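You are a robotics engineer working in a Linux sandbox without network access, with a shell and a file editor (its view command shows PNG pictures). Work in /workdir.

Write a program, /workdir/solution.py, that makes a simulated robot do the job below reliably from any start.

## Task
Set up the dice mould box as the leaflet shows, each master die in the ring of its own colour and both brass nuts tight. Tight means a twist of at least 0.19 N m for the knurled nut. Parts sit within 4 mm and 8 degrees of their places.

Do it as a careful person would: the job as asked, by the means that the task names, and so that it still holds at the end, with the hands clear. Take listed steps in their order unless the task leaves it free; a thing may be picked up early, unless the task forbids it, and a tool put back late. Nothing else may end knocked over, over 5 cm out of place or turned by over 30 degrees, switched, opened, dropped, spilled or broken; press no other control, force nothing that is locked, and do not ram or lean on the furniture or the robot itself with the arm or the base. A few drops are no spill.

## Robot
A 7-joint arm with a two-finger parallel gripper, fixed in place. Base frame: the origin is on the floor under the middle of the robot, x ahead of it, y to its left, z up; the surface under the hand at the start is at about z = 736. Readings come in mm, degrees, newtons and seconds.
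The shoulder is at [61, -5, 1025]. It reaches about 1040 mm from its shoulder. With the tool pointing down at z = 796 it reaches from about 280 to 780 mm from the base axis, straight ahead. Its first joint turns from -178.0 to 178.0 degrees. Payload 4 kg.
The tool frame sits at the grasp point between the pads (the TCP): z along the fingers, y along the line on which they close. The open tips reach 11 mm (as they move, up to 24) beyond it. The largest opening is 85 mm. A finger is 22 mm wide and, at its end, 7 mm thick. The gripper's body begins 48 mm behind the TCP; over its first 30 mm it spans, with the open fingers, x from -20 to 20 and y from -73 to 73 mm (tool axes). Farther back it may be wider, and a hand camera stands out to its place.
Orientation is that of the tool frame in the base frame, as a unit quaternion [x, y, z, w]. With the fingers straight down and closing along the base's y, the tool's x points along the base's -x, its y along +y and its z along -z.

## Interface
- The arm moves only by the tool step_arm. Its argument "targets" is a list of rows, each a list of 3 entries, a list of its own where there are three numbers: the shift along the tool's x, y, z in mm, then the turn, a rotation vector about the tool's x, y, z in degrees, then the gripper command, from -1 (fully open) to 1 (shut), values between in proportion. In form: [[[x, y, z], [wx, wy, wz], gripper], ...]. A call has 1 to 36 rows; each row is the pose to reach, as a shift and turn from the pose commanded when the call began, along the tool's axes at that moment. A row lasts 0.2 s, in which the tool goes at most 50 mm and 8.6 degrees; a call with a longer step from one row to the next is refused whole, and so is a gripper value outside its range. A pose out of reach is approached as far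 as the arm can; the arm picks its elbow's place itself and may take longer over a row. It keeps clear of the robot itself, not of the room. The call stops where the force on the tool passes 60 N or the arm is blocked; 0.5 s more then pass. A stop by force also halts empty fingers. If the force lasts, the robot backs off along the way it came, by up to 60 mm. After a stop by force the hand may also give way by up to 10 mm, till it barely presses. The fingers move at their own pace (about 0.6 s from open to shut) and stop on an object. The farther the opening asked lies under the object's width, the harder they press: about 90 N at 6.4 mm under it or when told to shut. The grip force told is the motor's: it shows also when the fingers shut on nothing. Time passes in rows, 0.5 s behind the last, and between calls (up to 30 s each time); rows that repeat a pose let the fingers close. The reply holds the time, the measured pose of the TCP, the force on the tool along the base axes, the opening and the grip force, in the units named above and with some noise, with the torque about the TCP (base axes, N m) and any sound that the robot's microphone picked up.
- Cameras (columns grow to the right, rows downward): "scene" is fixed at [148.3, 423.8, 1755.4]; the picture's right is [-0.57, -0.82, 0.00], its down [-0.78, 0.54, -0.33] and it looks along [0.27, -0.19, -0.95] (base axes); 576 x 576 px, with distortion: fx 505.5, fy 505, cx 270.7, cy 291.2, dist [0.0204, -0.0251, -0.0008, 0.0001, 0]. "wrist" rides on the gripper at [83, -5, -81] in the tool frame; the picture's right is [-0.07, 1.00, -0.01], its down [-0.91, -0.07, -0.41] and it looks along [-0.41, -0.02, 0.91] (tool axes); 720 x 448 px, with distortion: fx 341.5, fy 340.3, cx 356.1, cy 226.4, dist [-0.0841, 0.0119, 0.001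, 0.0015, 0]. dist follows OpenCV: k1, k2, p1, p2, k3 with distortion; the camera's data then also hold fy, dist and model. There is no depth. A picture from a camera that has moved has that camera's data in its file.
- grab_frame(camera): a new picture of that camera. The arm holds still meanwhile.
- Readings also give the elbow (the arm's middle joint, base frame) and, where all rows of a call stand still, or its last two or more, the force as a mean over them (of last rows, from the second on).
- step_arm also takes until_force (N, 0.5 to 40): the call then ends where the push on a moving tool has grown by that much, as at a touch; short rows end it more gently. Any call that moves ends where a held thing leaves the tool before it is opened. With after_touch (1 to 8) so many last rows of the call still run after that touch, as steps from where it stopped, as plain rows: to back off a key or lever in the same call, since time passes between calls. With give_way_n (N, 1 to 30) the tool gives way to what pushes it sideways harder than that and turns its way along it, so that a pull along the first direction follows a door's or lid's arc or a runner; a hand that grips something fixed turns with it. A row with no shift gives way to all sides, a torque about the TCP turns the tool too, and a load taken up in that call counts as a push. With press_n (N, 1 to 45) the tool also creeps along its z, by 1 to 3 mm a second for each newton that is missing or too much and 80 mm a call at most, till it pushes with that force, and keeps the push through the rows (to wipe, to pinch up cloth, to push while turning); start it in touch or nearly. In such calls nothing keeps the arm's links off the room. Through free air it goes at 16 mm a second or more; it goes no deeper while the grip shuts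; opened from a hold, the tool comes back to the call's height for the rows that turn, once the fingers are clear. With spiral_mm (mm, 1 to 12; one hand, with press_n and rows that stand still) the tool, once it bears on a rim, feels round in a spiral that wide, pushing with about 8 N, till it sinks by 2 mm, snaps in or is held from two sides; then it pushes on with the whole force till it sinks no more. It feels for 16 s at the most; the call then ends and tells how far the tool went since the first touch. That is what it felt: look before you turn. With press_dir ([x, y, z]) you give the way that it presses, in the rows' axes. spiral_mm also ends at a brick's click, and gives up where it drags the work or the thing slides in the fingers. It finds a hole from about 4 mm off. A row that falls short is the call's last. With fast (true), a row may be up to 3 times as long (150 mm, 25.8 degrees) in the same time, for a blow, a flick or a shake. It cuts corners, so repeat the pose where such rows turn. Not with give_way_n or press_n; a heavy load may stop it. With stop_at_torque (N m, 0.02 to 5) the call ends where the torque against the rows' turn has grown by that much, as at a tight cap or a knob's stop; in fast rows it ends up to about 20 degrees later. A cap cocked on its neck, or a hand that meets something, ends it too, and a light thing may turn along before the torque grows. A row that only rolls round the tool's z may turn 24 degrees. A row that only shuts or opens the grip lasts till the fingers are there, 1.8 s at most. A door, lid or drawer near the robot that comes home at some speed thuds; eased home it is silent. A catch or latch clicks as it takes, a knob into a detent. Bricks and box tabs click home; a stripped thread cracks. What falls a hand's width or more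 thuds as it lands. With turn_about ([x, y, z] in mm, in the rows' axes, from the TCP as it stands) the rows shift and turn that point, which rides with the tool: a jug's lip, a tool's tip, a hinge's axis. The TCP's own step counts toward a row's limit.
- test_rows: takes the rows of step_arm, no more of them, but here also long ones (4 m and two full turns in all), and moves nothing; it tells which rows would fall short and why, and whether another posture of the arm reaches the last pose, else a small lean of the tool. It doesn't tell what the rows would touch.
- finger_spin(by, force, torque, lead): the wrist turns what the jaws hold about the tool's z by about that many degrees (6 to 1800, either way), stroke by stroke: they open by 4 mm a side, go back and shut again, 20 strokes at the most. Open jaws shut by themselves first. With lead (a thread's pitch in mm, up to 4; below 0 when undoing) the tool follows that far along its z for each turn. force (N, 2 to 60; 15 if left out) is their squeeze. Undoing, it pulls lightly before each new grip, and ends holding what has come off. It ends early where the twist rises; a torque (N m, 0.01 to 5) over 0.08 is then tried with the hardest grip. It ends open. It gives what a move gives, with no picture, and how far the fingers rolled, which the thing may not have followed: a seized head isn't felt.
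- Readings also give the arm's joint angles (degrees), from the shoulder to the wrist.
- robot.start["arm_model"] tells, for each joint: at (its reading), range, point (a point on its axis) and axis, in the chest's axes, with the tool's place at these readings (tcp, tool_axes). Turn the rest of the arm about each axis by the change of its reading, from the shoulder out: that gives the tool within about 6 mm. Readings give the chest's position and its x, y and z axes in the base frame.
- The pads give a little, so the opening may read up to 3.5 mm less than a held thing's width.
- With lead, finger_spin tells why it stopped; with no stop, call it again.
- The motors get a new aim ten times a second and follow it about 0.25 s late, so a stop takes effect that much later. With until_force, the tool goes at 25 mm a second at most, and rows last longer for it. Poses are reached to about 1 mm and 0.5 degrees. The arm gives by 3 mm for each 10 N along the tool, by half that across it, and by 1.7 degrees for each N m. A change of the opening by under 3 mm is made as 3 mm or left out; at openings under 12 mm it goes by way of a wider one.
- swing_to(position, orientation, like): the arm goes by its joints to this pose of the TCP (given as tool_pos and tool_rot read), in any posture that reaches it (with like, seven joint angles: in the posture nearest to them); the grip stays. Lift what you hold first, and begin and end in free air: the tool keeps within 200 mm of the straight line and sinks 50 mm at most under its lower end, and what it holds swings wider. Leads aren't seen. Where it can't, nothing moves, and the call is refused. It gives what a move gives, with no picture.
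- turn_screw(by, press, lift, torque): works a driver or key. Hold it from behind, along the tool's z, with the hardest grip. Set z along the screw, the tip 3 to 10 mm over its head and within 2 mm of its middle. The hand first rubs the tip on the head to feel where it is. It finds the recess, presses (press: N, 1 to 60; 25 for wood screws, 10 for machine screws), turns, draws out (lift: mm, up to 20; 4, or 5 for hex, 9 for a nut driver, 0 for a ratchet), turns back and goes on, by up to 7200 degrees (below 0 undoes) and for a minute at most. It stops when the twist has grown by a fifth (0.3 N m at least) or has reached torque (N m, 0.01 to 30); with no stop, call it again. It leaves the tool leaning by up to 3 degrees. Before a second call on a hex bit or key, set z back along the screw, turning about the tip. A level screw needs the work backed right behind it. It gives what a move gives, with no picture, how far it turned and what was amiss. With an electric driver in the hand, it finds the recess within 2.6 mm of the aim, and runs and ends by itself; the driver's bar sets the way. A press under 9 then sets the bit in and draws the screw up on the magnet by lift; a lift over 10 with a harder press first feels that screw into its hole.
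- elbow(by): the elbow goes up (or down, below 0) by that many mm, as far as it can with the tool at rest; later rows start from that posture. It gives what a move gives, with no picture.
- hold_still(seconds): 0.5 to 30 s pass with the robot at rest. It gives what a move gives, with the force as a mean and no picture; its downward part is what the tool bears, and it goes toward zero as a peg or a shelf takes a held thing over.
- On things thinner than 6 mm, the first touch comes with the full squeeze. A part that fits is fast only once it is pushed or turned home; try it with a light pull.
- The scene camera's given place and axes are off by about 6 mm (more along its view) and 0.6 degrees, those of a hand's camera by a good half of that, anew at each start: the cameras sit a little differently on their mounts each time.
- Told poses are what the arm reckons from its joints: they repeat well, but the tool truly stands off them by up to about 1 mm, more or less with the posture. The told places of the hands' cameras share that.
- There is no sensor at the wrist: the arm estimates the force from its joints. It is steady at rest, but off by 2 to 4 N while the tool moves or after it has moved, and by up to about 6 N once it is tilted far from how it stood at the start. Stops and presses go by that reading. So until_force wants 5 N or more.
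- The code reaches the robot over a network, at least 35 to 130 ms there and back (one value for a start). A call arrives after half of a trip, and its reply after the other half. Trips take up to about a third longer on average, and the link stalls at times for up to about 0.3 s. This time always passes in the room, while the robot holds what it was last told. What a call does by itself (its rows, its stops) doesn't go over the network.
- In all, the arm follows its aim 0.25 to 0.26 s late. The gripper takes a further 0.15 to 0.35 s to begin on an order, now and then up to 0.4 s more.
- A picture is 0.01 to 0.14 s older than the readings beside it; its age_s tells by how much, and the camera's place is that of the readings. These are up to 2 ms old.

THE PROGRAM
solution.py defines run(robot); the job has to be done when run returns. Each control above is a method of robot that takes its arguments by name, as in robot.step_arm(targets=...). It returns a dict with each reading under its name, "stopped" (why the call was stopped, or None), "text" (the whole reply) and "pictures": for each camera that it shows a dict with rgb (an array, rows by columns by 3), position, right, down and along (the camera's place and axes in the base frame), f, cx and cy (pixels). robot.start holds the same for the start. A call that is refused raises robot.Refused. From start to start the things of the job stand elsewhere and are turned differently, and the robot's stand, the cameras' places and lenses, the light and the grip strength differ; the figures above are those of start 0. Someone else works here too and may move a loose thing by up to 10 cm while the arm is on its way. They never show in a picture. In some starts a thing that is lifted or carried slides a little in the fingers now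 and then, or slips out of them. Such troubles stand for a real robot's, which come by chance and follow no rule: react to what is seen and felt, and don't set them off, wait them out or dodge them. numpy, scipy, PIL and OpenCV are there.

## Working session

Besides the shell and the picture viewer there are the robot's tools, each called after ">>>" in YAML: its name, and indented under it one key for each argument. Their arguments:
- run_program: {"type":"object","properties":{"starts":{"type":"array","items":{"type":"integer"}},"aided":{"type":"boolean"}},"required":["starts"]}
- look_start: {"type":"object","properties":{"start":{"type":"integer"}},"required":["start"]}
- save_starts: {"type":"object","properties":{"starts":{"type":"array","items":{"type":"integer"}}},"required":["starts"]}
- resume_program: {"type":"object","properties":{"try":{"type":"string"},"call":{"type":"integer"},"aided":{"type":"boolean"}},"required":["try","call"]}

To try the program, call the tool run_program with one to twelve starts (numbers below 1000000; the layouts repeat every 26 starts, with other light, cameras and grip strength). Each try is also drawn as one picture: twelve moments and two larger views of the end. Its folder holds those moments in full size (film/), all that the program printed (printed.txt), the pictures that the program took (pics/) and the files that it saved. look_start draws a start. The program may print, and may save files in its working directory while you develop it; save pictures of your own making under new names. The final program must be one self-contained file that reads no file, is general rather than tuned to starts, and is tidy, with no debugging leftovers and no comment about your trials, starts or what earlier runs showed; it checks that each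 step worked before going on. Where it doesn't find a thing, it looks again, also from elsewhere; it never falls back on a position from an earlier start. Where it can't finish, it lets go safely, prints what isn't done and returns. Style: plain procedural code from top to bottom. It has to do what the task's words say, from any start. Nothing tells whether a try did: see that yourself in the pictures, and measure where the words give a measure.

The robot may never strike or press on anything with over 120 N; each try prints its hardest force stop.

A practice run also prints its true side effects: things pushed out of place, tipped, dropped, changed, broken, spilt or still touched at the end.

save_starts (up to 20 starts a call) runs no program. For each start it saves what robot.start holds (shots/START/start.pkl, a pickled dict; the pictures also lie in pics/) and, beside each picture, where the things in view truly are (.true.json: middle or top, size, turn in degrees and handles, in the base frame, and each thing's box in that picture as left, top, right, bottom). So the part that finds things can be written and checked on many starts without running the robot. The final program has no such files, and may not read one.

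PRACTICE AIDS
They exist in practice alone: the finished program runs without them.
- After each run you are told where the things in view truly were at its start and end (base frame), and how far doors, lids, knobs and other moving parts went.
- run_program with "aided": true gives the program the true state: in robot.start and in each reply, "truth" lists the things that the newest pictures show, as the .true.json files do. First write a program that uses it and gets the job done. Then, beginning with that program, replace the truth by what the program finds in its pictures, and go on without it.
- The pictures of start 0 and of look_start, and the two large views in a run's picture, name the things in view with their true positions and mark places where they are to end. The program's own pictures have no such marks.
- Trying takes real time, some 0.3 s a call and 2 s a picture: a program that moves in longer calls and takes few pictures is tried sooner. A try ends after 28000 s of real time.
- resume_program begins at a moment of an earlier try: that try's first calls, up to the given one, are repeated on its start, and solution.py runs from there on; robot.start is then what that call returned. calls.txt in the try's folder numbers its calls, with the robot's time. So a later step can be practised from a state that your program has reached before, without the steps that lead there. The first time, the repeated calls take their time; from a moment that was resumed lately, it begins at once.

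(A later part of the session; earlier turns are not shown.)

```bash
cd /workdir; wc -l src/*; cat src/a_head.py; cat src/c_camera.py
```

```text
   75 src/a_head.py
  285 src/b_motion.py
  334 src/c_camera.py
  428 src/d_find.py
  224 src/e_plan.py
  308 src/f_handle.py
  103 src/g_nuts.py
   45 src/z_run.py
 1802 total
"""Sets up the dice mould box: dice, register cones, walls, clamp frame, nuts.

Lengths are in mm and angles in degrees. The kit's measures are nominal; its
scale, all places and the hand camera's mounting error are measured on the spot.
A pose is [x, y, z, roll, pitch, yaw, scale].
"""
from contextlib import suppress
from functools import lru_cache
from itertools import product

import cv2
import numpy as np
from scipy.ndimage import gaussian_filter1d
from scipy.optimize import least_squares, linear_sum_assignment
from scipy.spatial import cKDTree
from scipy.spatial.transform import Rotation

UP = np.array([0.0, 0.0, 1.0])
LEVEL = np.eye(3)
arm = {}   # the last reading, the commanded pose and opening, what is held, the arm's measures
kit = {}   # what is known of the things on the table

# Half lengths and half widths, places on the plate, and heights.
PLATE = np.array([128.0, 68.0])
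GROOVE = np.array([90.35, 52.4])
FRAME = np.array([126.0, 61.0])
WINDOW = np.array([84.0, 46.0])
RACK = np.array([102.3, 85.0])
WALLS = {"long wall": np.array([92.5, 2.5, 28.0]), "short wall": np.array([49.5, 2.5, 28.0])}
SOCKETS = np.array([[36, 19], [0, 19], [-36, 19], [54, -20], [18, -20], [-18, -20], [-54, -20]], float)
CONE_HOLES = np.array([[77, 39], [-77, 39], [77, -39], [-77, -39]], float)
STUDS = np.array([[114, 0], [-114, 0]], float)
GROOVES = (("long wall", 0, GROOVE[1], 0), ("long wall", 0, -GROOVE[1], 0), ("short wall", GROOVE[0], 0, 90), ("short wall", -GROOVE[0], 0, 90))
SLOTS = (("long wall", -63.0), ("long wall", -21.0), ("short wall", 21.0), ("short wall", 63.0))
PLATE_THICKNESS, RACK_THICKNESS, FRAME_THICKNESS = 18.0, 16.0, 8.0
STUD_HEIGHT, WALL_HEIGHT, FRAME_HEIGHT, SLOT_DEPTH = 66.0, 56.0, 54.0, 12.0

# The round parts: hue range and least saturation; radius and height along the body that is gripped and along the rest.
DICE = ("purple", "blue", "pink", "green", "yellow", "orange", "red")
HUES = {"purple": (248, 298, 0.3), "blue": (205, 246, 0.42), "pink": (300, 345, 0.22), "green": (72, 150, 0.3),
        "yellow": (34, 70, 0.4), "orange": (12, 35, 0.45), "red": (346, 371, 0.28), "nut": (34, 70, 0.4)}
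PROFILES = {"die": (((9.5, 0), (11, 1.5), (11, 14)), ((3, 15), (9.5, 26), (9.5, 34), (3, 41))),
            "cone": (((5.4, 0), (6, 0.6), (6, 16), (3, 22)),),
            "nut": (((13.8, 8), (13.8, 19)), ((8, 0), (8, 8)))}
HEIGHTS = {"purple": 43.0, "blue": 41.7, "pink": 40.5, "green": 40.5, "yellow": 42.5, "orange": 44.0, "red": 34.5,
           "cone": 22.0, "nut": 18.7}
RESTING_PITCHES = {"die": (0, 90), "cone": (0, 90, 180), "nut": (0, 50, 90, 180)}
COUNTS = {"die": 1, "cone": 4, "nut": 2, "long wall": 2, "short wall": 2, "frame": 1}
LOOKALIKES = ("yellow", "nut")

# For each shape: its width in the jaws, the lines along which the pads can bear on it, how far above its underside
# they stay while it is fitted, and how deep it goes into its seat.
WIDTHS = {"die": 22.0, "cone": 12.0, "nut": 26.5, "long wall": 5.0, "short wall": 5.0, "frame": 12.0}
HANDLES = {"die": [((0, 0, 0), (0, 0, 14))], "cone": [((0, 0, 0), (0, 0, 16))], "nut": [((0, 0, 8), (0, 0, 18.5))],
           "long wall": [((x, 0, 8), (x, 0, 28)) for x in (0, 35, -35, 70, -70)],
           "short wall": [((x, 0, 8), (x, 0, 28)) for x in (19, -19, 36, -36)],
           "frame": [((0, y, 0), (0, y, 12)) for y in (-54, 54)]}
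PAD_HEIGHTS = {"die": 5.0, "cone": 5.0, "nut": 8.5, "long wall": 36.0, "short wall": 38.0, "frame": 9.5}
SEAT_DEPTHS = {"die": 6.0, "cone": 6.0, "nut": 6.0, "long wall": 10.0, "short wall": 10.0, "frame": 20.0}

ROUGH_TABLE = 740.0    # the table's height till it is measured
CREDIBLE = 0.55        # how well the pictures have to bear out a round part
SHORTFALL = 2.8        # a part that is this near to the bottom of its seat is surely in it
CLEAR_HEIGHT = 145.0   # the tool travels this far above the table
DRAG = 32.0            # how far a part is drawn along at a time
POLE = 88.0            # how far the arm can turn to the left before it meets the camera's pole
STROKE = 288.0         # one turn of the wrist
PITCH = 1.0            # of the studs
FLATS = 25.7           # a nut reads narrower than this when the flats of its knurl lie on the pads
ATTEMPTS = 24          # at each step
TIGHT = 0.19           # N m


class Setback(Exception):
    """A step did not work out."""


# ---------------------------------------------------------------- the hand camera

def snapshot(robot):
    picture = robot.grab_frame(camera="wrist")["pictures"]["wrist"]
    view = dict(picture, rgb=(picture["rgb"] * arm["balance"]).astype(np.float32),
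                open=np.ones(picture["rgb"].shape[:2], np.float32))
    position, axes = tool_pose()
    return masked(view, [box_corners(low - arm["mount_doubt"], high + arm["mount_doubt"]) @ axes.T + position
                         for low, high in hand_boxes(arm["reading"]["gripper_width"])[:6]])


def masked(view, clouds):
    """The view without what these convex bodies hide."""
    hidden = np.zeros(view["open"].shape, np.uint8)
    for cloud in clouds:
        cv2.fillConvexPoly(hidden, cv2.convexHull(project(view, cloud).round().astype(np.int32)), 1)
    return dict(view, open=view["open"] * (1 - hidden))


def camera_pose(view):
    axes = np.array([view["right"], view["down"], view["along"]]).T
    return view["position"] + axes @ arm["mount_error"][:3], axes @ turn(arm["mount_error"][3:])


def project(view, points):
    origin, axes = camera_pose(view)
    local = (points - origin) @ axes
    x, y = (np.clip(local[..., i] / np.maximum(local[..., 2], 1), -2, 2) for i in (0, 1))
    k1, k2, p1, p2, k3 = view["dist"]
    r2 = np.minimum(x * x + y * y, 2.5)
    gain = 1 + r2 * (k1 + r2 * (k2 + r2 * k3))
    return np.stack([view["f"] * (x * gain + 2 * p1 * x * y + p2 * (r2 + 2 * x * x)) + view["cx"],
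                     view["fy"] * (y * gain + p1 * (r2 + 2 * y * y) + 2 * p2 * x * y) + view["cy"]], -1)


def unproject(view, pixels, height):
    """The points at this height that the pixels show."""
    lens = np.array([[view["f"], 0, view["cx"]], [0, view["fy"], view["cy"]], [0, 0, 1]])
    flat = cv2.undistortPoints(np.array(pixels, float).reshape(-1, 1, 2), lens, np.array(view["dist"], float))[:, 0]
    origin, axes = camera_pose(view)
    rays = np.c_[flat, np.ones(len(flat))] @ axes.T
    return origin + rays * (height - origin[2]) / np.minimum(rays[:, 2:], -0.05)


def sample(image, pixels):
    pixels = pixels.astype(np.float32)
    return cv2.remap(image, pixels[..., 0], pixels[..., 1], cv2.INTER_LINEAR)


def viewpoint(target, distance, heading, pitch):
    """The tool pose from which the camera looks at target, pitch degrees off the vertical."""
    sight = arm["camera_axes"][:, 2]
    axes = hand(heading, pitch + np.degrees(np.arctan2(-sight[0], sight[2])))
    return target - axes @ (arm["camera"] + sight * distance), axes


# ---------------------------------------------------------------- colours

def ramp(value, low, high):
    return np.clip((value - low) / (high - low), 0, 1).astype(np.float32)


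def hsv(view):
    if "hsv" not in view:
        view["hsv"] = cv2.split(cv2.cvtColor(cv2.GaussianBlur(view["rgb"], (0, 0), 0.8), cv2.COLOR_RGB2HSV))
    return view["hsv"]


def hue_within(view, low, high, blur=3):
    return ramp(-abs(wrap(hsv(view)[0] - (low + high) / 2)), (low - high) / 2 - blur, (low - high) / 2 + blur)


def greyness(view):
    return view["rgb"].min(axis=2)


def coolness(view):
    return view["rgb"][..., 1:].mean(axis=2) - view["rgb"][..., 0]


def warmth(view):
    return np.maximum(-coolness(view), -10)


def plate_colour(view):
    _, saturation, value = hsv(view)
    return ramp(-saturation, -0.16, -0.08) * ramp(value / kit["mat_value"], 0.8, 1.1)


def mat_colour(view):
    _, saturation, value = hsv(view)
    return hue_within(view, kit["mat_hue"] - 40, kit["mat_hue"] + 30) * ramp(saturation, 0.04, 0.08) * \
        ramp(value / kit["mat_value"], 0.15, 0.25)


def tinge(rgb):
    return (rgb[..., 1] - rgb[..., 0]) / (rgb[..., 1] + rgb[..., 0] + 8)


def cone_colour(view):
    """What is dark and grey, with any gleam on it that lacks the tinge of the mat around."""
    _, saturation, value = hsv(view)
    around = cv2.medianBlur(np.clip(view["rgb"], 0, 255).astype(np.uint8), 61) + np.float32(1)
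    light = value / around.max(axis=2)
    grey = ramp(-saturation * light, -0.17, -0.1)
    dark = ramp(-light, -0.7, -0.5) * grey
    gleam = ramp(-tinge(cv2.GaussianBlur(view["rgb"], (0, 0), 0.8)) / np.maximum(tinge(around), 0.01), -0.6, -0.35) * \
        ramp(tinge(around), 0.04, 0.08) * ramp(-light, -1.45, -1.25) * grey
    return np.maximum(dark, gleam * cv2.dilate(dark, np.ones((13, 13), np.uint8)))


def bright_colour(view, kind):
    _, saturation, value = hsv(view)
    if kind == "green":
        _, green, blue = cv2.split(cv2.GaussianBlur(view["rgb"], (0, 0), 0.8))
        return hue_within(view, 72, 150) * ramp((green - blue) / (green + 5) - kit["mat_tint"], 0.12, 0.26)
    low, high, pale = HUES[kind]
    if kind in LOOKALIKES:
        pale = pale - 0.22 * ramp(value / kit["mat_value"], 1.3, 1.6) * hue_within(view, 43, 60)
    return hue_within(view, low, high) * ramp(saturation, pale - 0.08, pale + 0.08)


def part_colour(view, kind):
    if kind not in view:
        view[kind] = cone_colour(view) if kind == "cone" else bright_colour(view, kind)
    return view[kind]


def ring_colour(view):
    return ramp(hsv(view)[1], 0.12, 0.4)


def frame_colour(view):
    return hue_within(view, 8, 40) * ramp(hsv(view)[1], 0.55, 0.68)


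def wall_colour(view):
    red, _, blue = cv2.split(cv2.GaussianBlur(view["rgb"], (0, 0), 0.8))
    mat_red, _, mat_blue = kit["mat_rgb"]
    return hue_within(view, 140, 200) * ramp((blue - red) / (blue + red + 10) - (mat_blue - mat_red) / (mat_blue + mat_red + 10), 0.03, 0.13)


def flat_colour(view, kind):
    return frame_colour(view) if kind == "frame" else wall_colour(view)


def rack_colour(view):
    _, saturation, value = hsv(view)
    return hue_within(view, 5, 65) * ramp(saturation, 0.1, 0.18) * ramp(-saturation, -0.68, -0.58) * \
        ramp(value / kit["mat_value"], 0.9, 1.2)


# ---------------------------------------------------------------- fitting shapes to pictures

def top_view(views, colour, centre, half, cell, slope=LEVEL):
    """How much of a colour lies in a plane round centre: 1 for all, -1 for none, 0 where unseen."""
    steps = np.arange(-half, half + cell / 2, cell)
    grid = np.stack(np.meshgrid(steps, steps), -1) @ slope.T[:2] + centre
    total, seen = 0, 0
    for view in views:
        pixels = project(view, grid)
        total = total + sample((2 * colour(view) - 1) * view["open"], pixels)
        seen = seen + sample(view["open"], pixels)
    return grid, total / np.maximum(seen, 1)


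def search(views, colour, pattern, size, centre, radius, cell, yaws, scales, slope=LEVEL):
    """The pose within radius of centre at which a flat pattern agrees best, and that agreement."""
    rim = int(size / cell)
    grid, picture = top_view(views, colour, centre, radius + rim * cell, cell, slope)
    x, y = np.meshgrid(np.arange(-rim, rim + 1) * cell, np.arange(-rim, rim + 1) * cell)
    best = (None, -1.0)
    for yaw in yaws:
        cos, sin, _ = along(yaw)
        for scale in scales:
            template = pattern((x * cos + y * sin) / scale, (y * cos - x * sin) / scale).astype(np.float32)
            _, score, _, (column, row) = cv2.minMaxLoc(cv2.matchTemplate(picture, template / abs(template).sum(), cv2.TM_CCORR))
            if score > best[1]:
                best = np.r_[pose_from(grid[row + rim, column + rim], slope @ turn(UP * yaw))[:6], scale], score
    return best


def within(x, y, half):
    return 1.0 * ((abs(x) < half[0]) & (abs(y) < half[1]))


def plate_pattern(x, y):
    groove = within(x, y, GROOVE + 3) - within(x, y, GROOVE - 3)
    return 2 * within(x, y, PLATE) - within(x, y, PLATE + 14) - 2 * groove - within(x, y, (70, 35))


def ring_pattern(x, y):
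    off = abs(np.min([np.hypot(x - a, y - b) for a, b in SOCKETS], axis=0) - 13.4)
    return 1.0 * (off < 1.6) - 1.0 * ((off > 2.2) & (off < 3.8))


def frame_pattern(x, y):
    return 2 * (within(x, y, FRAME) - within(x, y, WINDOW)) - within(x, y, FRAME + 12) + within(x, y, WINDOW - 12)


def rack_pattern(x, y):
    return 2 * within(x, y, RACK) - within(x, y, RACK + 16) - 0.7 * within(x, y, RACK - 16)


def wall_top_pattern(x, y):
    return sum(3 * within(x, y - slot, WALLS[kind]) - within(x, y - slot, WALLS[kind] + [9, 5, 0]) for kind, slot in SLOTS)


def face_pattern(half):
    rim = min(3 + half.min(), 12)
    return lambda x, y: within(x, y, half) * np.prod(1 + rim / half) - within(x, y, half + rim)


def hollow(edges):
    return edges * [1, 1, 1, -1, -1, -1]


def slab_outline(view, pose, edges, thickness):
    """A slab's outline runs along its underside wherever the camera sees its side."""
    eye = (camera_pose(view)[0] - pose[:3]) @ axes_of(pose) / pose[6]
    facing = ((eye - edges[:, :3]) * edges[:, 3:]).sum(axis=1) > 0
    return edges - np.outer(facing, [0, 0, thickness, 0, 0, 0])


def plate_edges(view, pose):
    return np.vstack([rectangle_edges(PLATE), hollow(rectangle_edges(GROOVE + 2.75)), rectangle_edges(GROOVE - 2.75)] +
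                     [hollow(circle_edges(socket, 14.9)) for socket in SOCKETS])


def frame_edges(view, pose):
    edges = np.vstack([rectangle_edges(FRAME, 3), hollow(rectangle_edges(WINDOW, 3))] +
                      [hollow(circle_edges(stud, 3.6, count=12)) for stud in STUDS])
    return slab_outline(view, pose, edges[abs(edges[:, 0]) > 38], FRAME_THICKNESS)


def wall_edges(kind, pose):
    """The outline of the face that a wall turns upward, as rows of point, normal and tangent."""
    rise = axes_of(pose)[2] * [1, 3, 1]
    face = np.roll(LEVEL, 2 - abs(rise).argmax(), axis=0) * np.sign(rise[abs(rise).argmax()])
    half = abs(face @ WALLS[kind])
    points, normals = np.hsplit(rectangle_edges(half[:2]), 2)
    return np.hstack([(points + UP * half[2]) @ face, normals @ face, np.cross(normals, UP) @ face])


def wall_top_edges(view, pose):
    return np.vstack([rectangle_edges(WALLS[kind][:2]) + [0, slot, 0, 0, 0, 0] for kind, slot in SLOTS])


def pad_edges():
    """The outline of the wide open pads in tool axes, as rows of point, normal and tangent."""
    return np.array([[-11, y, z, -1, 0, 0, 0, 0, 1] for y in (-42.9, 42.9) for z in np.linspace(-17, 7, 20)] +
                    [[x, y, 10.7, 0, 0, 1, 1, 0, 0] for y in (-42.9, 42.9) for x in np.linspace(-7, 7, 20)])


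def hull_edges(view, pose, cloud, count=60):
    """The outline of a convex body, as rows of point, normal and tangent."""
    pixels = project(view, placed(pose, cloud)).astype(np.float32)
    ring = cv2.convexHull(pixels, returnPoints=False)[:, 0]
    ring = np.r_[ring, ring[0]]
    way = np.r_[0, np.cumsum(np.linalg.norm(np.diff(pixels[ring], axis=0), axis=1) + 1e-6)]
    stops = np.interp((np.arange(count) + 0.5) / count * way[-1], way, np.arange(len(ring)))
    sides = np.diff(cloud[ring], axis=0)[stops.astype(int)]
    points = cloud[ring][stops.astype(int)] + sides * (stops % 1)[:, None]
    return np.c_[points, points - cloud.mean(axis=0), sides]


def round_edges(view, pose, kind):
    """The outline of a cone, a nut's head or top face, or what a die leaves in view of its foot."""
    if kind == "nut" and upright(pose):
        radius, height = PROFILES["nut"][0][1]
        return np.vstack([circle_edges((0, 0), radius, height, 48), hollow(circle_edges((0, 0), 3.1, height))])
    edges = hull_edges(view, pose, pieces(kind)[0])
    if kind not in DICE:
        return edges
    sights = edges[:, :3] - (camera_pose(view)[0] - pose[:3]) @ axes_of(pose) / pose[6]
    off_head = np.linalg.norm(np.cross(sights, edges[:, :3] - [0, 0, 30]), axis=1) / np.linalg.norm(sights, axis=1)
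    return edges[off_head >= min(12.5, np.quantile(off_head, 0.7))]


def find_edges(view, image, pose, edges, reach):
    """Where the image falls most steeply within reach pixels of each edge point."""
    pose = view.get("anchor", pose)
    tangents = np.cross(edges[:, 3:], UP) if edges.shape[1] == 6 else edges[:, 6:]
    pixels = project(view, placed(pose, edges[:, :3]))
    normals = (project(view, placed(pose, edges[:, :3] + 0.1 * tangents)) - pixels)[:, ::-1] * [1, -1]
    outward = project(view, placed(pose, edges[:, :3] + 0.1 * edges[:, 3:6])) - pixels
    normals *= (np.sign((normals * outward).sum(axis=1)) / (np.linalg.norm(normals, axis=1) + 1e-9))[:, None]
    steps = np.arange(-reach - 2, reach + 2.01, 0.25)
    probes = pixels[:, None] + normals[:, None] * steps[:, None]
    aside = normals[:, None, ::-1] * [1, -1]
    profile = sum(sample(image, probes + aside * shift) for shift in (-1, 0, 1)) / 3
    fall = -4 * gaussian_filter1d(profile, 3, axis=1, order=1)
    index = np.arange(len(edges))
    peak = 8 + fall[:, 8:-8].argmax(axis=1)
    before, top, after = (fall[index, peak + shift] for shift in (-1, 0, 1))
    good = (top > before) & (top >= after) & (top > 2.0) & (sample(view["open"], probes)[index, peak] > 0.99)
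    good &= ((probes[:, [0, -1]] > 1) & (probes[:, [0, -1]] < np.array(image.shape[::-1]) - 2)).all(axis=(1, 2))
    offset = steps[peak] + 0.125 * (after - before) / np.maximum(2 * top - before - after, 1e-6)
    visible = sample(view["open"], pixels[None])[0] > 0.99
    return edges[good, :6], (pixels + normals * offset[:, None])[good], normals[good], edges[visible, :6]


def fit(views, shade, edges_of, guess, spread, reaches=(5, 3, 2), calibrate=False):
    """Refine a pose (and, to calibrate, the camera's mount) on the edges of shade(view).

    spread tells how far each value of the guess may be off; 0 fixes it.
    Returns the pose and the share of the visible outline that was found, lengthwise and crosswise.
    """
    images = [shade(view) for view in views]
    start = np.r_[guess, arm["mount_error"]]
    spread = np.r_[spread, np.array([5, 5, 5, 0.6, 0.6, 0.6]) * calibrate]
    free = np.eye(len(start))[spread > 0] * spread
    change = np.zeros(len(free))
    for reach in reaches:
        pose = (start + change @ free)[:7]
        found = [find_edges(view, image, pose, edges_of(view, pose), reach) for view, image in zip(views, images)]

        def misses(trial):
            values = start + trial @ free
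            arm["mount_error"] = values[7:]
            return np.concatenate([((project(view, placed(view.get("anchor", values), edges[:, :3])) - pixels) * normals).sum(axis=1)
                                   for view, (edges, pixels, normals, _) in zip(views, found)])

        for _ in range(6):
            miss = misses(change)
            slopes = np.array([misses(change + 0.01 * step) - miss for step in np.eye(len(free))]) / 0.01
            weighted = slopes / (1 + (miss / (0.25 * reach)) ** 2)
            change = change - np.linalg.solve(weighted @ slopes.T + np.eye(len(free)), weighted @ miss + change)
        fitting = abs(misses(change)) < 1
    hits, visible = (np.bincount(abs(edges[:, 3]) > abs(edges[:, 4]), minlength=2) for edges in
                     (np.vstack([item[0] for item in found])[fitting], np.vstack([item[3] for item in found])))
    return (start + change @ free)[:7], min(hits.sum() / max(visible.sum(), 10), *((hits + 4) / (visible + 4)))
```

```bash
cd /workdir; cat src/d_find.py; cat dev/raw.py dev/u3.py dev/off.py
```

```text
# ---------------------------------------------------------------- finding things

def look_round(robot, shift):
    """Pictures of the whole work area, along a near and a far arc."""
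    views = []
    for side, reach, pitch in ((-36, 440, -8), (0, 440, -8), (36, 440, -8), (42, 720, 14), (14, 720, 14), (-14, 720, 14), (-42, 720, 14)):
        heading = bearing(kit["middle"]) + side + shift
        target = np.r_[(arm["shoulder"] + along(heading) * (reach + shift))[:2], kit["table"]]
        travel(robot, *viewpoint(target, 1.25 * arm["focal"], heading, pitch))
        views.append(snapshot(robot))
    return views


def look_at(robot, point, distance, side=0):
    """A picture of this point from as straight above as the arm allows."""
    for pitch in (0, 10, -10, 20, -20, 30, -30, 40):
        tool = viewpoint(point, distance * arm["focal"] / 350, bearing(point) + side, pitch)
        if posture(*tool) is not None:
            travel(robot, *tool)
            return snapshot(robot)
    raise Setback("it is out of the camera's reach")


def learn_light(views):
    """Balance the colours on the whitest things in view and note the mat's colour."""
    colours = np.concatenate([view["rgb"][::3, ::3].reshape(-1, 3) for view in views])
    white = np.median(colours[colours.min(axis=1) >= np.quantile(colours.min(axis=1), 0.98)], axis=0)
    for values in [arm["balance"], colours] + [view["rgb"] for view in views]:
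        values *= white.mean() / white
    hue, saturation, value = cv2.cvtColor(colours[None], cv2.COLOR_RGB2HSV)[0].T
    mat = (hue > 95) & (hue < 205) & (saturation > 0.12)
    kit.update(mat_hue=np.median(hue[mat]), mat_value=np.median(value[mat]), mat_rgb=np.median(colours[mat], axis=0),
               mat_tint=max(np.median(1 - colours[mat, 2] / colours[mat, 1]), 0.1))


def spot_parts(view, colours, ground, grain):
    """The round parts of these colours that stand out from the ground in a picture; lines under grain pixels are ignored."""
    eye, scale = camera_pose(view)[0], kit["scale"]
    clear = cv2.erode(view["open"], np.ones((5, 5), np.uint8), borderValue=0)
    parts = []
    for colour in colours:
        mask = (part_colour(view, colour) * view["open"] > 0.5).astype(np.uint8)
        mask = cv2.morphologyEx(mask, cv2.MORPH_OPEN, np.ones((grain, grain), np.uint8))
        mask = cv2.morphologyEx(mask, cv2.MORPH_CLOSE, np.ones((2 * grain - 1, 2 * grain - 1), np.uint8))
        for contour in cv2.findContours(mask, cv2.RETR_EXTERNAL, cv2.CHAIN_APPROX_NONE)[0]:
            if len(contour) < 10 or not clear[contour[:, 0, 1], contour[:, 0, 0]].all():
                continue
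            blob = cv2.fillConvexPoly(np.zeros_like(mask), cv2.convexHull(contour), 1)
            points = unproject(view, np.argwhere(blob)[:, ::-1], kit["table"] + HEIGHTS[colour] * scale * 0.45)
            middle = points.mean(axis=0)
            sight = (middle - eye) / np.linalg.norm(middle - eye)
            _, width, length = 4 * np.sqrt(abs(np.linalg.eigvalsh(np.cov(np.cross(points, sight).T)))) / scale
            kind = LOOKALIKES[int(width > 24.5)] if colour in LOOKALIKES else colour
            usual = WIDTHS[shape_of(kind)]
            border = cv2.dilate(blob, np.ones((13, 13), np.uint8)) > cv2.dilate(blob, np.ones((5, 5), np.uint8))
            apart = ground[border].mean()
            if 0.65 * usual < width < 1.35 * usual and length < usual + HEIGHTS[kind] and apart > 0.55 and \
                    200 < np.linalg.norm((middle - arm["shoulder"])[:2]) < 1000:
                parts.append(dict(kind=kind, pose=pose_from(np.r_[middle[:2], kit["table"]], np.eye(3)), examined=False,
                                  fitness=apart - abs(width / usual - 1) - sight[2]))
    return parts


def middle_of(part):
    points = body(part["kind"], part["pose"])
    return (points.min(axis=0) + points.max(axis=0)) / 2


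def distinct(parts, known):
    """The best sightings among these parts that are apart from each other and from the known ones."""
    kept = []
    for part in sorted(parts, key=lambda part: -part["fitness"]):
        if all(np.linalg.norm((part["pose"][:3] - middle_of(other))[:2]) > 18 for other in known + kept if other["kind"] != "frame"):
            kept.append(part)
    return kept


def note_parts(views):
    """Add the round parts that these pictures show on the mat and that are not known yet."""
    kit["loose"] += distinct([part for view in views for part in spot_parts(view, DICE + ("cone",), mat_colour(view), 3)], kit["loose"])


def spot_flat(view, kind):
    """The largest patch of a wall's or the frame's colour in a picture, as a list of at most one part."""
    mask = (flat_colour(view, kind) * cv2.erode(view["open"], np.ones((5, 5), np.uint8)) > 0.5).astype(np.uint8)
    _, labels, stats, _ = cv2.connectedComponentsWithStats(mask)
    areas = np.r_[40, stats[1:, cv2.CC_STAT_AREA]]
    if areas.argmax() == 0:
        return []
    middle = unproject(view, np.argwhere(labels == areas.argmax())[:, ::-1], kit["table"] + 30).mean(axis=0)
    return [dict(kind=kind, pose=pose_from(middle, LEVEL), examined=False, fitness=areas.max())]


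def strays(views, kind):
    """If a part is missing, the things that look like it, also on or beside the plate, the rack, the frame or other parts."""
    loose, fitted = ([part for part in kit[state] if part["kind"] in lookalikes(kind)] for state in ("loose", "fitted"))
    if len(loose + fitted) >= sum(COUNTS[shape_of(other)] for other in lookalikes(kind)):
        return []
    things = [placed(pose, box_corners((*-half, (kit["table"] - pose[2]) / pose[6]), (*half, 0))) for pose, half, _ in slabs()]
    things += [body(part["kind"], part["pose"]) for part in kit["loose"]]
    parts = []
    for view in (without_like(view, kind) for view in views):
        ground = np.maximum(mat_colour(view), 1 - 0.7 * masked(view, things)["open"])
        parts += spot_parts(view, [kind], ground, 6) if is_round(kind) else spot_flat(view, kind)
    return distinct(parts, loose)[:4]


def note_mat(views):
    """Note the places that are well inside the mat and within easy reach, how far they are from its edge, and those that are off it."""
    grid, mat = top_view(views, mat_colour, np.r_[kit["middle"][:2], kit["table"]], 700, 10)
    mat = cv2.morphologyEx((mat > 0).astype(np.uint8), cv2.MORPH_CLOSE, np.ones((7, 7), np.uint8))
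    inside = grid[cv2.erode(mat, np.ones((13, 13), np.uint8)) > 0]
    outline = cv2.convexHull(inside[:, :2].astype(np.float32))
    reach = np.linalg.norm((inside - arm["shoulder"])[:, :2], axis=1)
    kit.update(mat=inside[(reach > 400) & (reach < 670)], off_mat=grid[mat == 0])
    kit["margins"] = np.array([60 + cv2.pointPolygonTest(outline, (x, y), True) for x, y, _ in kit["mat"].tolist()])


def calibrate(views, rough):
    """Fit the plate and the camera's mount to pictures from several sides; None if they disagree."""
    marks = np.c_[SOCKETS, np.zeros(len(SOCKETS))]
    seen = [project(view, placed(search([view], ring_colour, ring_pattern, 85, rough[:3], 20, 1, rough[5] + np.arange(-2, 3),
                                        rough[6] + np.arange(-0.06, 0.07, 0.015))[0], marks)) for view in views]

    def misses(values):
        arm["mount_error"] = np.r_[values[5:], 0, 0, 0]
        points = placed(np.r_[values[:3], 0, 0, values[3:5]], marks)
        return np.concatenate([(project(view, points) - pixels).ravel() for view, pixels in zip(views, seen)] + [values[5:] / 3])

    values = least_squares(misses, np.r_[rough[[0, 1, 2, 5, 6]], 0, 0, 0], loss="soft_l1").x
    right, down, sight = arm["camera_axes"].T
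    pads = [dict(view, position=arm["camera"], right=right, down=down, along=sight, open=np.ones_like(view["open"]),
                 anchor=np.r_[np.zeros(6), 1]) for view in views]
    pose, share = fit(views + pads, lambda view: -view["rgb"][..., 1] if "anchor" in view else greyness(view),
                      lambda view, pose: pad_edges() if "anchor" in view else plate_edges(view, pose),
                      np.r_[values[:3], 0, 0, values[3:5]], [5, 5, 5, 0.1, 0.1, 2, 0.03], (6, 4, 2.5, 2), True)
    return pose if share > 0.7 else None


def find_plate(robot, views):
    """Locate the plate, and on it the camera's mount, the kit's scale and the table's height."""
    rough, _ = search(views, plate_colour, plate_pattern, 170, kit["middle"] + UP * PLATE_THICKNESS, 550, 3,
                      range(0, 180, 4), (0.94, 1.0))
    close = [look_at(robot, rough[:3], 290)]
    scales = np.arange(0.85, 1.12, 0.025)
    rough, _ = search(close, plate_colour, plate_pattern, 170, rough[:3], 120, 2.5, rough[5] + np.arange(-30, 31, 2), scales)
    rough, _ = search(close, ring_colour, ring_pattern, 85, rough[:3], 7, 1, rough[5] + np.r_[-3:4, 177:184], scales)
    for side, pitch, distance in ((-140, -10, 190), (-80, -4, 210), (-30, -28, 200), (60, 6, 230), (130, -24, 210)):
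        tool = viewpoint(rough[:3], distance * arm["focal"] / 330, bearing(rough) + side, pitch)
        if posture(*tool) is not None:
            travel(robot, raised(*tool, kit["table"] + CLEAR_HEIGHT - 20), tool[1])
            close.append(snapshot(robot))
    pose = calibrate(close, rough) if len(close) > 2 else None
    if pose is None:
        arm["mount_error"] = np.zeros(6)
        raise Setback("the plate was not found")
    kit.update(plate=pose, scale=pose[6], table=pose[2] - PLATE_THICKNESS * pose[6], rings=ring_colours(close, pose))
    kit["middle"][2] = kit["table"]
    arm["mount_doubt"] = 1.0


def ring_colours(views, pose):
    """The colour of the ring round each socket."""
    rings = np.array([placed(pose, circle_edges(socket, 13.4)[:, :3]) for socket in SOCKETS])
    colours = np.median(np.hstack([sample(view["rgb"], project(view, rings)) for view in views]), axis=1)
    hues = cv2.cvtColor(colours[None], cv2.COLOR_RGB2HSV)[0, :, :1]
    _, order = linear_sum_assignment(wrap(hues - [np.mean(HUES[colour][:2]) for colour in DICE]) ** 2)
    return [DICE[index] for index in order]


def find_walls(robot, views):
    """Locate the rack by the tops of the walls in its slots."""
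    scale = kit["scale"]
    rough, _ = search(views, rack_colour, rack_pattern, 170, kit["middle"] + UP * RACK_THICKNESS * scale, 550, 3, range(0, 180, 4), [scale])
    view = look_at(robot, rough[:3], 330)
    tops, _ = search([view], wall_colour, wall_top_pattern, 130, placed(rough, UP * (WALL_HEIGHT - SLOT_DEPTH)), 50, 1.5,
                     rough[5] + np.add.outer(range(0, 360, 90), np.arange(-9, 10, 1.5)).ravel(), [scale])
    tops, _ = search([view], wall_colour, wall_top_pattern, 130, tops[:3], 15, 0.7, tops[5] + np.arange(-1.5, 1.6, 0.3), [scale])
    tops, share = fit([view], coolness, wall_top_edges, tops, [3, 3, 0.3, 0, 0, 2, 0], (9, 6, 4, 2))
    say('# rack', tops, share)
    if share > 0.5:
        kit["rack"] = np.r_[placed(tops, UP * (SLOT_DEPTH - WALL_HEIGHT)), tops[3:]]
        kit["loose"] += [dict(kind=kind, pose=np.r_[placed(tops, [0, slot, -WALL_HEIGHT / 2]), tops[3:]], fitness=1, examined=True)
                         for kind, slot in SLOTS]


def find_frame(robot, views):
    scale = kit["scale"]
    pose, _ = search(views, frame_colour, frame_pattern, 170, kit["middle"] + UP * FRAME_THICKNESS * scale, 550, 3, range(0, 180, 4), [scale])
    view = look_at(robot, pose[:3], 330)
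    pose, _ = search([view], frame_colour, frame_pattern, 160, pose[:3], 130, 3, range(0, 180, 3), [scale])
    pose, _ = search([view], frame_colour, frame_pattern, 160, pose[:3], 8, 1, pose[5] + np.arange(-3, 4), [scale])
    pose, share = fit([view], warmth, frame_edges, pose, [3, 3, 0.3, 0, 0, 2, 0], (6, 3, 2))
    say('# frame', pose, share)
    if share > 0.5:
        kit["loose"].append(dict(kind="frame", pose=pose, fitness=1, examined=True))


def survey(robot):
    """Look over the whole table, from another side each time, for whatever is not known yet; returns the pictures."""
    views = look_round(robot, (0, 13, -13, 26, -26)[kit["surveys"] % 5])
    kit["surveys"] += 1
    if "plate" not in kit:
        learn_light(views)
        find_plate(robot, views)
        note_mat(views)
        note_parts(views)
        for part in kit["loose"]:
            part["examined"] = part["kind"] not in LOOKALIKES
    else:
        note_parts(views)
    if "rack" not in kit:
        find_walls(robot, views)
    if all(part["kind"] != "frame" for part in kit["loose"] + kit["fitted"]):
        find_frame(robot, views)
    return views


def without_parts(view, parts):
    """The view without these parts and what the hand holds."""
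    things = [(part["kind"], pose_of(part)) for part in parts]
    things += [(arm["held"]["part"]["kind"], held_pose())] if arm["held"] else []
    return masked(view, [placed(pose, piece) for kind, pose in things for piece in pieces(kind)])


def without_like(view, kind):
    """The view without the known parts that could be taken for one of this kind."""
    if kind in WALLS:
        return without_parts(view, [part for part in kit["loose"] + kit["fitted"] if part["kind"] in WALLS])
    return without_parts(view, [part for part in kit["fitted"] if part["kind"] in lookalikes(kind)])


def track_plate(view, guess):
    """Correct the plate's pose by a picture; False if it is not about where it was expected."""
    pose, share = fit([without_parts(view, kit["fitted"])], greyness, plate_edges, guess, [3, 3, 0.3, 0, 0, 1, 0], (7, 4, 2))
    say('# plate', (pose - guess)[[0, 1, 2, 5]], round(share, 2))
    if share > 0.5:
        kit["plate"][[0, 1, 5]] = pose[[0, 1, 5]]
    return share > 0.5


def find_plate_again(robot):
    """Find the plate after it has been moved, by the frame if that covers it: twice near its old place, then over the whole table."""
    covered = any(part["kind"] == "frame" for part in kit["fitted"])
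    colour, pattern, height = (frame_colour, frame_pattern, FRAME_HEIGHT) if covered else (plate_colour, plate_pattern, 0)
    pose, yaws = on_plate([0, 0, height, 0]), kit["plate"][5] + np.arange(-87, 88, 3)
    for side in (0, 60, -60):
        if side < 0:
            pose, _ = search(look_round(robot, 0), colour, pattern, 160, np.r_[kit["middle"][:2], pose[2]], 550, 3, yaws, [kit["scale"]])
        view = look_at(robot, pose[:3], 400, side)
        views = [without_parts(view, [])]
        pose, _ = search(views, colour, pattern, 160, pose[:3], 200, 2.5, yaws, [kit["scale"]])
        pose, _ = search(views, colour, pattern, 160, pose[:3], 8, 1, pose[5] + np.arange(-3, 4), [kit["scale"]])
        if track_plate(view, np.r_[pose[:2], kit["plate"][2:5], pose[5:]]):
            return
    raise Setback("the plate was not found again")


def slabs():
    """The flat things on the table, as the pose of the top face, its half sizes and those of its window."""
    found = [(kit["plate"], PLATE, (0, 0))] + ([(kit["rack"], RACK, (0, 0))] if "rack" in kit else [])
    found += [(part["pose"], FRAME, WINDOW) for part in kit["loose"] if part["kind"] == "frame"]
    return found + [(on_plate(part["place"]), FRAME, WINDOW) for part in kit["fitted"] if part["kind"] == "frame"]


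def floor_at(point):
    """The height of the flat surface under a point."""
    heights = [kit["table"]]
    for pose, outer, inner in slabs():
        x, y, _ = (point[:3] - pose[:3]) @ axes_of(pose) / pose[6]
        heights += [pose[2]] if within(x, y, outer) > within(x, y, inner) else []
    return max(heights)


def bore_seen(view, pose):
    """Whether a nut in this pose shows its dark bore: 1 if so, -1 if not, 0 if it is seen from the side."""
    sight = camera_pose(view)[0] - pose[:3]
    facing = sight @ axes_of(pose)[:, 2] / np.linalg.norm(sight)
    rings = [placed(pose, circle_edges((0, 0), radius, HEIGHTS["nut"] * (facing > 0))[:, :3]) for radius in (1.5, 6)]
    bore, face = sample(hsv(view)[2], project(view, np.array(rings))).mean(axis=1)
    return abs(facing) * (1 - 2 * ramp(bore / (face + 1), 0.6, 0.9))


def match_silhouette(views, kind, poses, radius):
    """Of these poses, each slid by up to radius, the one whose silhouette agrees best, and that agreement."""
    cell, rim = 0.7, 70
    centre = body(kind, poses[0]).mean(axis=0)
    plans = [top_view([view], lambda view: part_colour(view, kind), centre, (int(radius / cell) + rim) * cell, cell) for view in views]
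    best = (None, -1.0)
    for pose in poses:
        scores = 0
        for view, (grid, picture) in zip(views, plans):
            eye = camera_pose(view)[0]
            inside = np.zeros((2 * rim + 1, 2 * rim + 1), np.float32)
            for piece, weight in zip(pieces(kind), (1.0, 0.4)):
                rays = placed(pose, piece) - eye
                shadow = eye + rays * (centre[2] - eye[2]) / rays[:, 2:] - centre
                cv2.fillConvexPoly(inside, cv2.convexHull((shadow[:, :2] / cell + rim).round().astype(np.int32)), weight)
            template = np.where(inside > 0, inside, -cv2.dilate(inside, np.ones((11, 11), np.uint8)))
            scores = scores + cv2.matchTemplate(picture, template / abs(template).sum() / len(views), cv2.TM_CCORR)
        _, score, _, (column, row) = cv2.minMaxLoc(scores)
        pose = np.r_[pose[:3] + grid[row + rim, column + rim] - centre, pose[3:]]
        score += 0.1 * np.mean([bore_seen(view, pose) for view in views]) if kind == "nut" else 0
        if score > best[1]:
            best = pose, score
    return best


def contrast(view, kind, pose, on_mat):
    """A picture in which this part is light and the mat or the plate dark, whether they are lit or shaded."""
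    red, green, blue = cv2.split(view["rgb"])
    if kind == "cone":
        return 0.7 * red - green if on_mat and not upright(pose) else -green
    if kind == "nut" and upright(pose):
        return red - 0.7 * blue
    backdrop = kit["mat_rgb"] if on_mat else np.ones(3)
    tints = (view["rgb"] + 3) / (view["rgb"] + 3).sum(axis=2, keepdims=True)
    inner = placed(pose, pieces(kind)[0] * [0.6, 0.6, 1])
    weights = np.median(sample(tints, project(view, inner)[None])[0], axis=0) - backdrop / backdrop.sum()
    return tints @ (100 * weights / (weights @ weights + 1e-4)).astype(np.float32)


def locate(views, kind, guess, radius):
    """The exact pose of a round part that lies within radius of a guess, and how well the pictures bear it out."""
    rough, agreement = match_silhouette(views, kind, [guess], radius)
    on_mat = floor_at(rough) == kit["table"]
    leeway = 8 if abs(axes_of(rough)[2, 2]) < 0.95 else 0
    pose, share = max((fit(views, lambda view: contrast(view, kind, rough, on_mat), lambda view, pose: round_edges(view, pose, kind),
                           first, [2, 2, 0.3 + leeway / 8, 0, leeway, leeway, 0], (6, 3, 2))
                       for first in (rough, guess) if np.linalg.norm(first - rough) < 8), key=lambda result: result[1])
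    if radius > 2: say('# locate', kind, pose[:6], 'moved', (pose - guess)[:2], 'fit', (pose - rough)[:2], 'agree %.2f share %.2f' % (agreement, share))  #DBG
    return pose, agreement + 0.3 * share


def resting_poses(kind, middle):
    """The poses in which a round part may have come to rest about this point, in groups of like ones."""
    floors = {floor_at(middle + offset) for offset in block((-20, -20, 0), (20, 20, 0), (10, 10, 1))}
    pitches = RESTING_PITCHES[shape_of(kind)] + (() if floors == {kit["table"]} else (30, 70, 110, 135, 160))
    if kit["plate"][2] in floors:
        floors.add(kit["plate"][2] - SEAT_DEPTHS["die"] * kit["scale"])
    groups = {}
    for floor, pitch in product(floors, pitches):
        for yaw in range(0, 360, 15) if pitch % 180 else [0]:
            attitude = [0, pitch, yaw, kit["scale"]]
            points = body(kind, np.r_[0, 0, 0, attitude])
            low, high = points.min(axis=0), points.max(axis=0)
            groups.setdefault((floor, pitch, yaw // 90), []).append(np.r_[(middle - (low + high) / 2)[:2], floor - low[2], attitude])
    return groups.values()


def settled(kind, pose):
    """The pose set squarely on the surface beneath it, if it is nearly so."""
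    axes = axes_of(pose)
    nearest = abs(axes[2]).argmax()
    slant = np.degrees(np.cross(axes[:, nearest] * np.sign(axes[2, nearest]), UP))
    square = pose_from(pose[:3], turn(slant) @ axes)
    gap = body(kind, square)[:, 2].min() - floor_at(pose)
    square[2] -= gap
    return square if np.linalg.norm(slant) < 2 and abs(gap) < 3.5 else pose


def match_face(views, pattern, middle, heights, slopes, cell):
    """The pose near middle, at one of these heights above the table and of these slopes, at which a pattern agrees best."""
    def best(centre, radius, slopes, yaws):
        return max((search(views, lambda view: view["share"], pattern, 145, np.r_[centre[:2], kit["table"] + height * kit["scale"]],
                           radius, cell, yaws, [kit["scale"]], slope) for height in heights for slope in slopes), key=lambda match: match[1])
    pose, _ = best(middle, 90, [LEVEL], np.arange(0, 180, 1.5 * cell))
    return best(pose, 30, slopes, pose[5] + cell * np.arange(-4, 5))


def match_flat(views, kind, middle):
    """The pose of a wall or of the frame near middle, however it stands, lies or leans; None if it is not there."""
    slopes = [LEVEL] + [turn(along(side) * angle) for angle in (14, 30, 50) for side in range(0, 360, 45 if angle < 20 else 30)]
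    views = [dict(view, share=flat_colour(view, kind)) for view in views]
    if kind == "frame":
        rough, agreement = match_face(views, frame_pattern, middle, range(8, 96, 12), slopes, 4)
        pose, share = fit(views, warmth, frame_edges, rough, [8, 8, 8, 8, 8, 4, 0], (16, 12, 8, 5, 3, 2))
    else:
        matches = []
        for attitude, lifts, leans, cell in ((LEVEL, range(0, 25, 4), [LEVEL], 2), (turn([0, 90, 0]), range(0, 25, 6), [LEVEL], 2),
                                             (turn([90, 0, 0]), range(0, 73, 12), slopes, 4)):
            half = abs(attitude @ WALLS[kind])
            face, agreement = match_face(views, face_pattern(half[:2]), middle, 2 * half[2] + np.array(lifts), leans, cell)
            matches.append((pose_from(placed(face, -UP * half[2]), axes_of(face) @ attitude), agreement))
        say('# faces', np.array([match[1] for match in matches]))
        rough, agreement = max(matches, key=lambda match: match[1])
        leeway = 0 if abs(axes_of(rough)[2, 1]) < 0.1 else 8
        pose, share = fit(views, coolness, lambda view, pose: wall_edges(kind, rough), rough, [8, 8, 8, leeway, 8, 4, 0], (12, 8, 5, 3, 2))
    say('# flat', kind, pose[:6], 'agree %.2f share %.2f' % (agreement, share))
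    return settled(kind, pose) if agreement > 0.35 and share > 0.4 and agreement + share > 0.95 else None


def forget(part):
    kit["loose"] = [other for other in kit["loose"] if other is not part]


def match_round(views, kinds, middle):
    """Which of these kinds of round part lies near middle, and its pose, or None for that. Unlikely poses need more proof."""
    matches = [(kind, *match_silhouette(views, kind, poses, 22)) for kind in kinds for poses in resting_poses(kind, middle)]
    best = (kinds[0], None, CREDIBLE)
    for kind, rough, _ in sorted(matches, key=lambda match: -match[2])[:10]:
        pose, merit = locate(views, kind, rough, 2)
        merit -= 0.03 * (rough[4] not in RESTING_PITCHES[shape_of(kind)]) + 0.06 * (kind == "cone" and rough[4] > 120)
        if merit > best[2]:
            best = kind, pose, merit
    say('# examine', *best)
    return best[:2]


def examine(robot, part):
    """Find out from several sides what a part is and how it stands or lies; forget it if it is not there."""
    forget(part)
    kind, middle = part["kind"], middle_of(part)
    set_jaws(robot, 85)
    views = []
    for side, pitch in ((-130, -25), (0, 0), (130, -25), (50, 25), (-50, 25), (25, 35), (-25, 35), (0, 15), (0, -25), (-110, 20), (110, 20)):
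        position, axes = viewpoint(middle, 260 if is_round(kind) else 330, bearing(middle) + side, pitch)
        position = raised(position, axes, clear_level() - 10)
        if len(views) < 3 and posture(position, axes) is not None:
            travel(robot, position, axes)
            views.append(without_like(snapshot(robot), kind))
    if views:
        kind, pose = match_round(views, lookalikes(kind), middle) if is_round(kind) else (kind, match_flat(views, kind, middle))
        if pose is not None:
            part.update(kind=kind, pose=pose, examined=True)
            kit["loose"].append(part)
# views from a clean run's pics folder
from off import *
def rawviews(run,idx):
    F=sorted(glob.glob(f'/workdir/runs/{run}/pics/*wrist.png'),key=lambda f:int(f.split('/')[-1].split('_')[0]));V=[]
    for i in idx:
        j=json.load(open(F[i][:-3]+'json'));j={k:np.array(v) if isinstance(v,list) else v for k,v in j.items()}
        rgb=cv2.imread(F[i])[...,::-1]
        V.append(dict(j,rgb=(rgb*arm['balance']).astype(np.float32),open=np.ones(rgb.shape[:2],np.float32),file=F[i]))
    return V
def rawstart(run):
    arm.update(balance=np.ones(3),mount_error=np.zeros(6),shoulder=np.array([60,0,1025.]));V=rawviews(run,range(1,8));learn_light(V);return V
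# per start: the survey views, and the hue of each die and ring
from raw import *
import os
N={'four':'red','six-':'orange','eigh':'yellow','ten-':'green','perc':'pink','twel':'blue','twen':'purple','regi':'cone','shor':'short wall','long':'long wall','clam':'frame','knur':'nut','moul':'plate'}
def surveys():
    R={}
    for d in sorted(glob.glob('/workdir/runs/0[2-9]*_start*')):
        c=open(d+'/calls.txt').read().split('\n')
        if os.path.exists(d+'/pics') and len([f for f in glob.glob(d+'/pics/0[0-3]?_wrist.png')])>13: R[int(d.split('start')[-1])]=d.split('/')[-1]
    return dict(sorted(R.items()))
def things(n):
    T=truth(n%26);s=T[0]['size'][0]/256;kit.update(table=T[0]['foot_top_z'][0],scale=s,loose=[],fitted=[]);kit['plate']=np.r_[T[0]['centre'][:2],kit['table']+18*s,0,0,T[0]['yaw'],s]
    return [(N[t['name'][:4]],np.array(t['centre'],float)) for t in T]
if __name__=='__main__':
  A={}
  for n,r in surveys().items():
    V=rawstart(r);row={}
    for k,c in things(n):
        if k not in HUES: continue
        hs=[]
        for v in V:
            u=project(v,c).round().astype(int)
            if not(12<u[0]<708 and 12<u[1]<280): continue
            H,S,_=[a[u[1]-4:u[1]+5,u[0]-4:u[0]+5].ravel() for a in hsv(v)];mid=np.mean(HUES[k][:2])
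            hs.append([np.median(wrap(H-mid))+mid,np.median(S)])
        if hs: row[k]=np.median(hs,axis=0)
    A[n]=row
  pickle.dump(A,open('hues.pkl','wb'));print(len(A))
  for k in HUES:
    x=np.array([a[k] for a in A.values() if k in a]);h=np.sort(x[:,0]).round();print(k,HUES[k],len(x),h[:4],'med %.1f sd %.1f'%(np.median(h),h.std()),h[-4:],'sat',np.sort(x[:,1])[:3])
  X=np.array([[a[k][0] for k in HUES] for a in A.values() if len(a)==8]);print(np.corrcoef(X.T));print(np.sort(X[:,5]+360-X[:,6])[:5],np.sort(X[:,4]-X[:,5])[:5],np.sort(X[:,7]-X[:,5])[:5])
# offline helpers: loads the sources, replays logged pictures
import glob,pickle,sys,json,time
sys.path.insert(0,'/workdir/dev')
from mont import mont
for f in sorted(glob.glob('/workdir/src/[a-y]_*.py')): exec(compile(open(f).read(),f,'exec'))
np.set_printoptions(precision=2,suppress=True,linewidth=170)
class Fake:
    def __init__(s,r): s.r=r
    def grab_frame(s,camera): return s.r
def load(run): return pickle.load(open(f'/workdir/runs/{run}/log.pkl','rb'))
def mk(entry):
    arm['reading']=entry[2];return snapshot(Fake(entry[1]))
def begin(n): kit.clear();learn_arm(pickle.load(open(f'/workdir/shots/{n}/start.pkl','rb')))
def truth(n): return json.load(open(f'/workdir/shots/{n}/pics/000_scene.true.json'))['things']
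def bgr(v): return np.clip(v['rgb'][...,::-1],0,255).astype(np.uint8).copy()
def grey(a): return cv2.cvtColor(np.clip(a*255,0,255).astype(np.uint8),cv2.COLOR_GRAY2BGR)
def dots(im,uv,c=(0,255,255),r=0):
    for p in np.reshape(uv,(-1,2)): cv2.circle(im,tuple(np.round(p).astype(int).tolist()),r,c,-1)
    return im
def crop(v,P,pad=14,size=300,img=None):
    uv=project(v,P);a=np.clip(uv.min(0)-pad,0,[700,430]).astype(int);b=np.clip(uv.max(0)+pad,a+10,[720,448]).astype(int)
    z=size/max(b-a)
    im=cv2.resize((bgr(v) if img is None else img)[a[1]:b[1],a[0]:b[0]],None,fx=z,fy=z,interpolation=cv2.INTER_CUBIC)
    return dots(im,(uv-a+.5)*z-.5,(255,255,255),1 if z>2 else 0)
QUIET=[False]
def say(*a):
    if not QUIET[0]: print(*a)
def ht(R): return np.degrees([np.arctan2(R[0,1],-R[1,1]),np.arctan2(R[2,0],-R[2,2]),R[2,1]])
def at(e):
    arm.clear();kit.clear();import copy;arm.update(copy.deepcopy(e[3]));kit.update(copy.deepcopy(e[4]));return mk(e)
```

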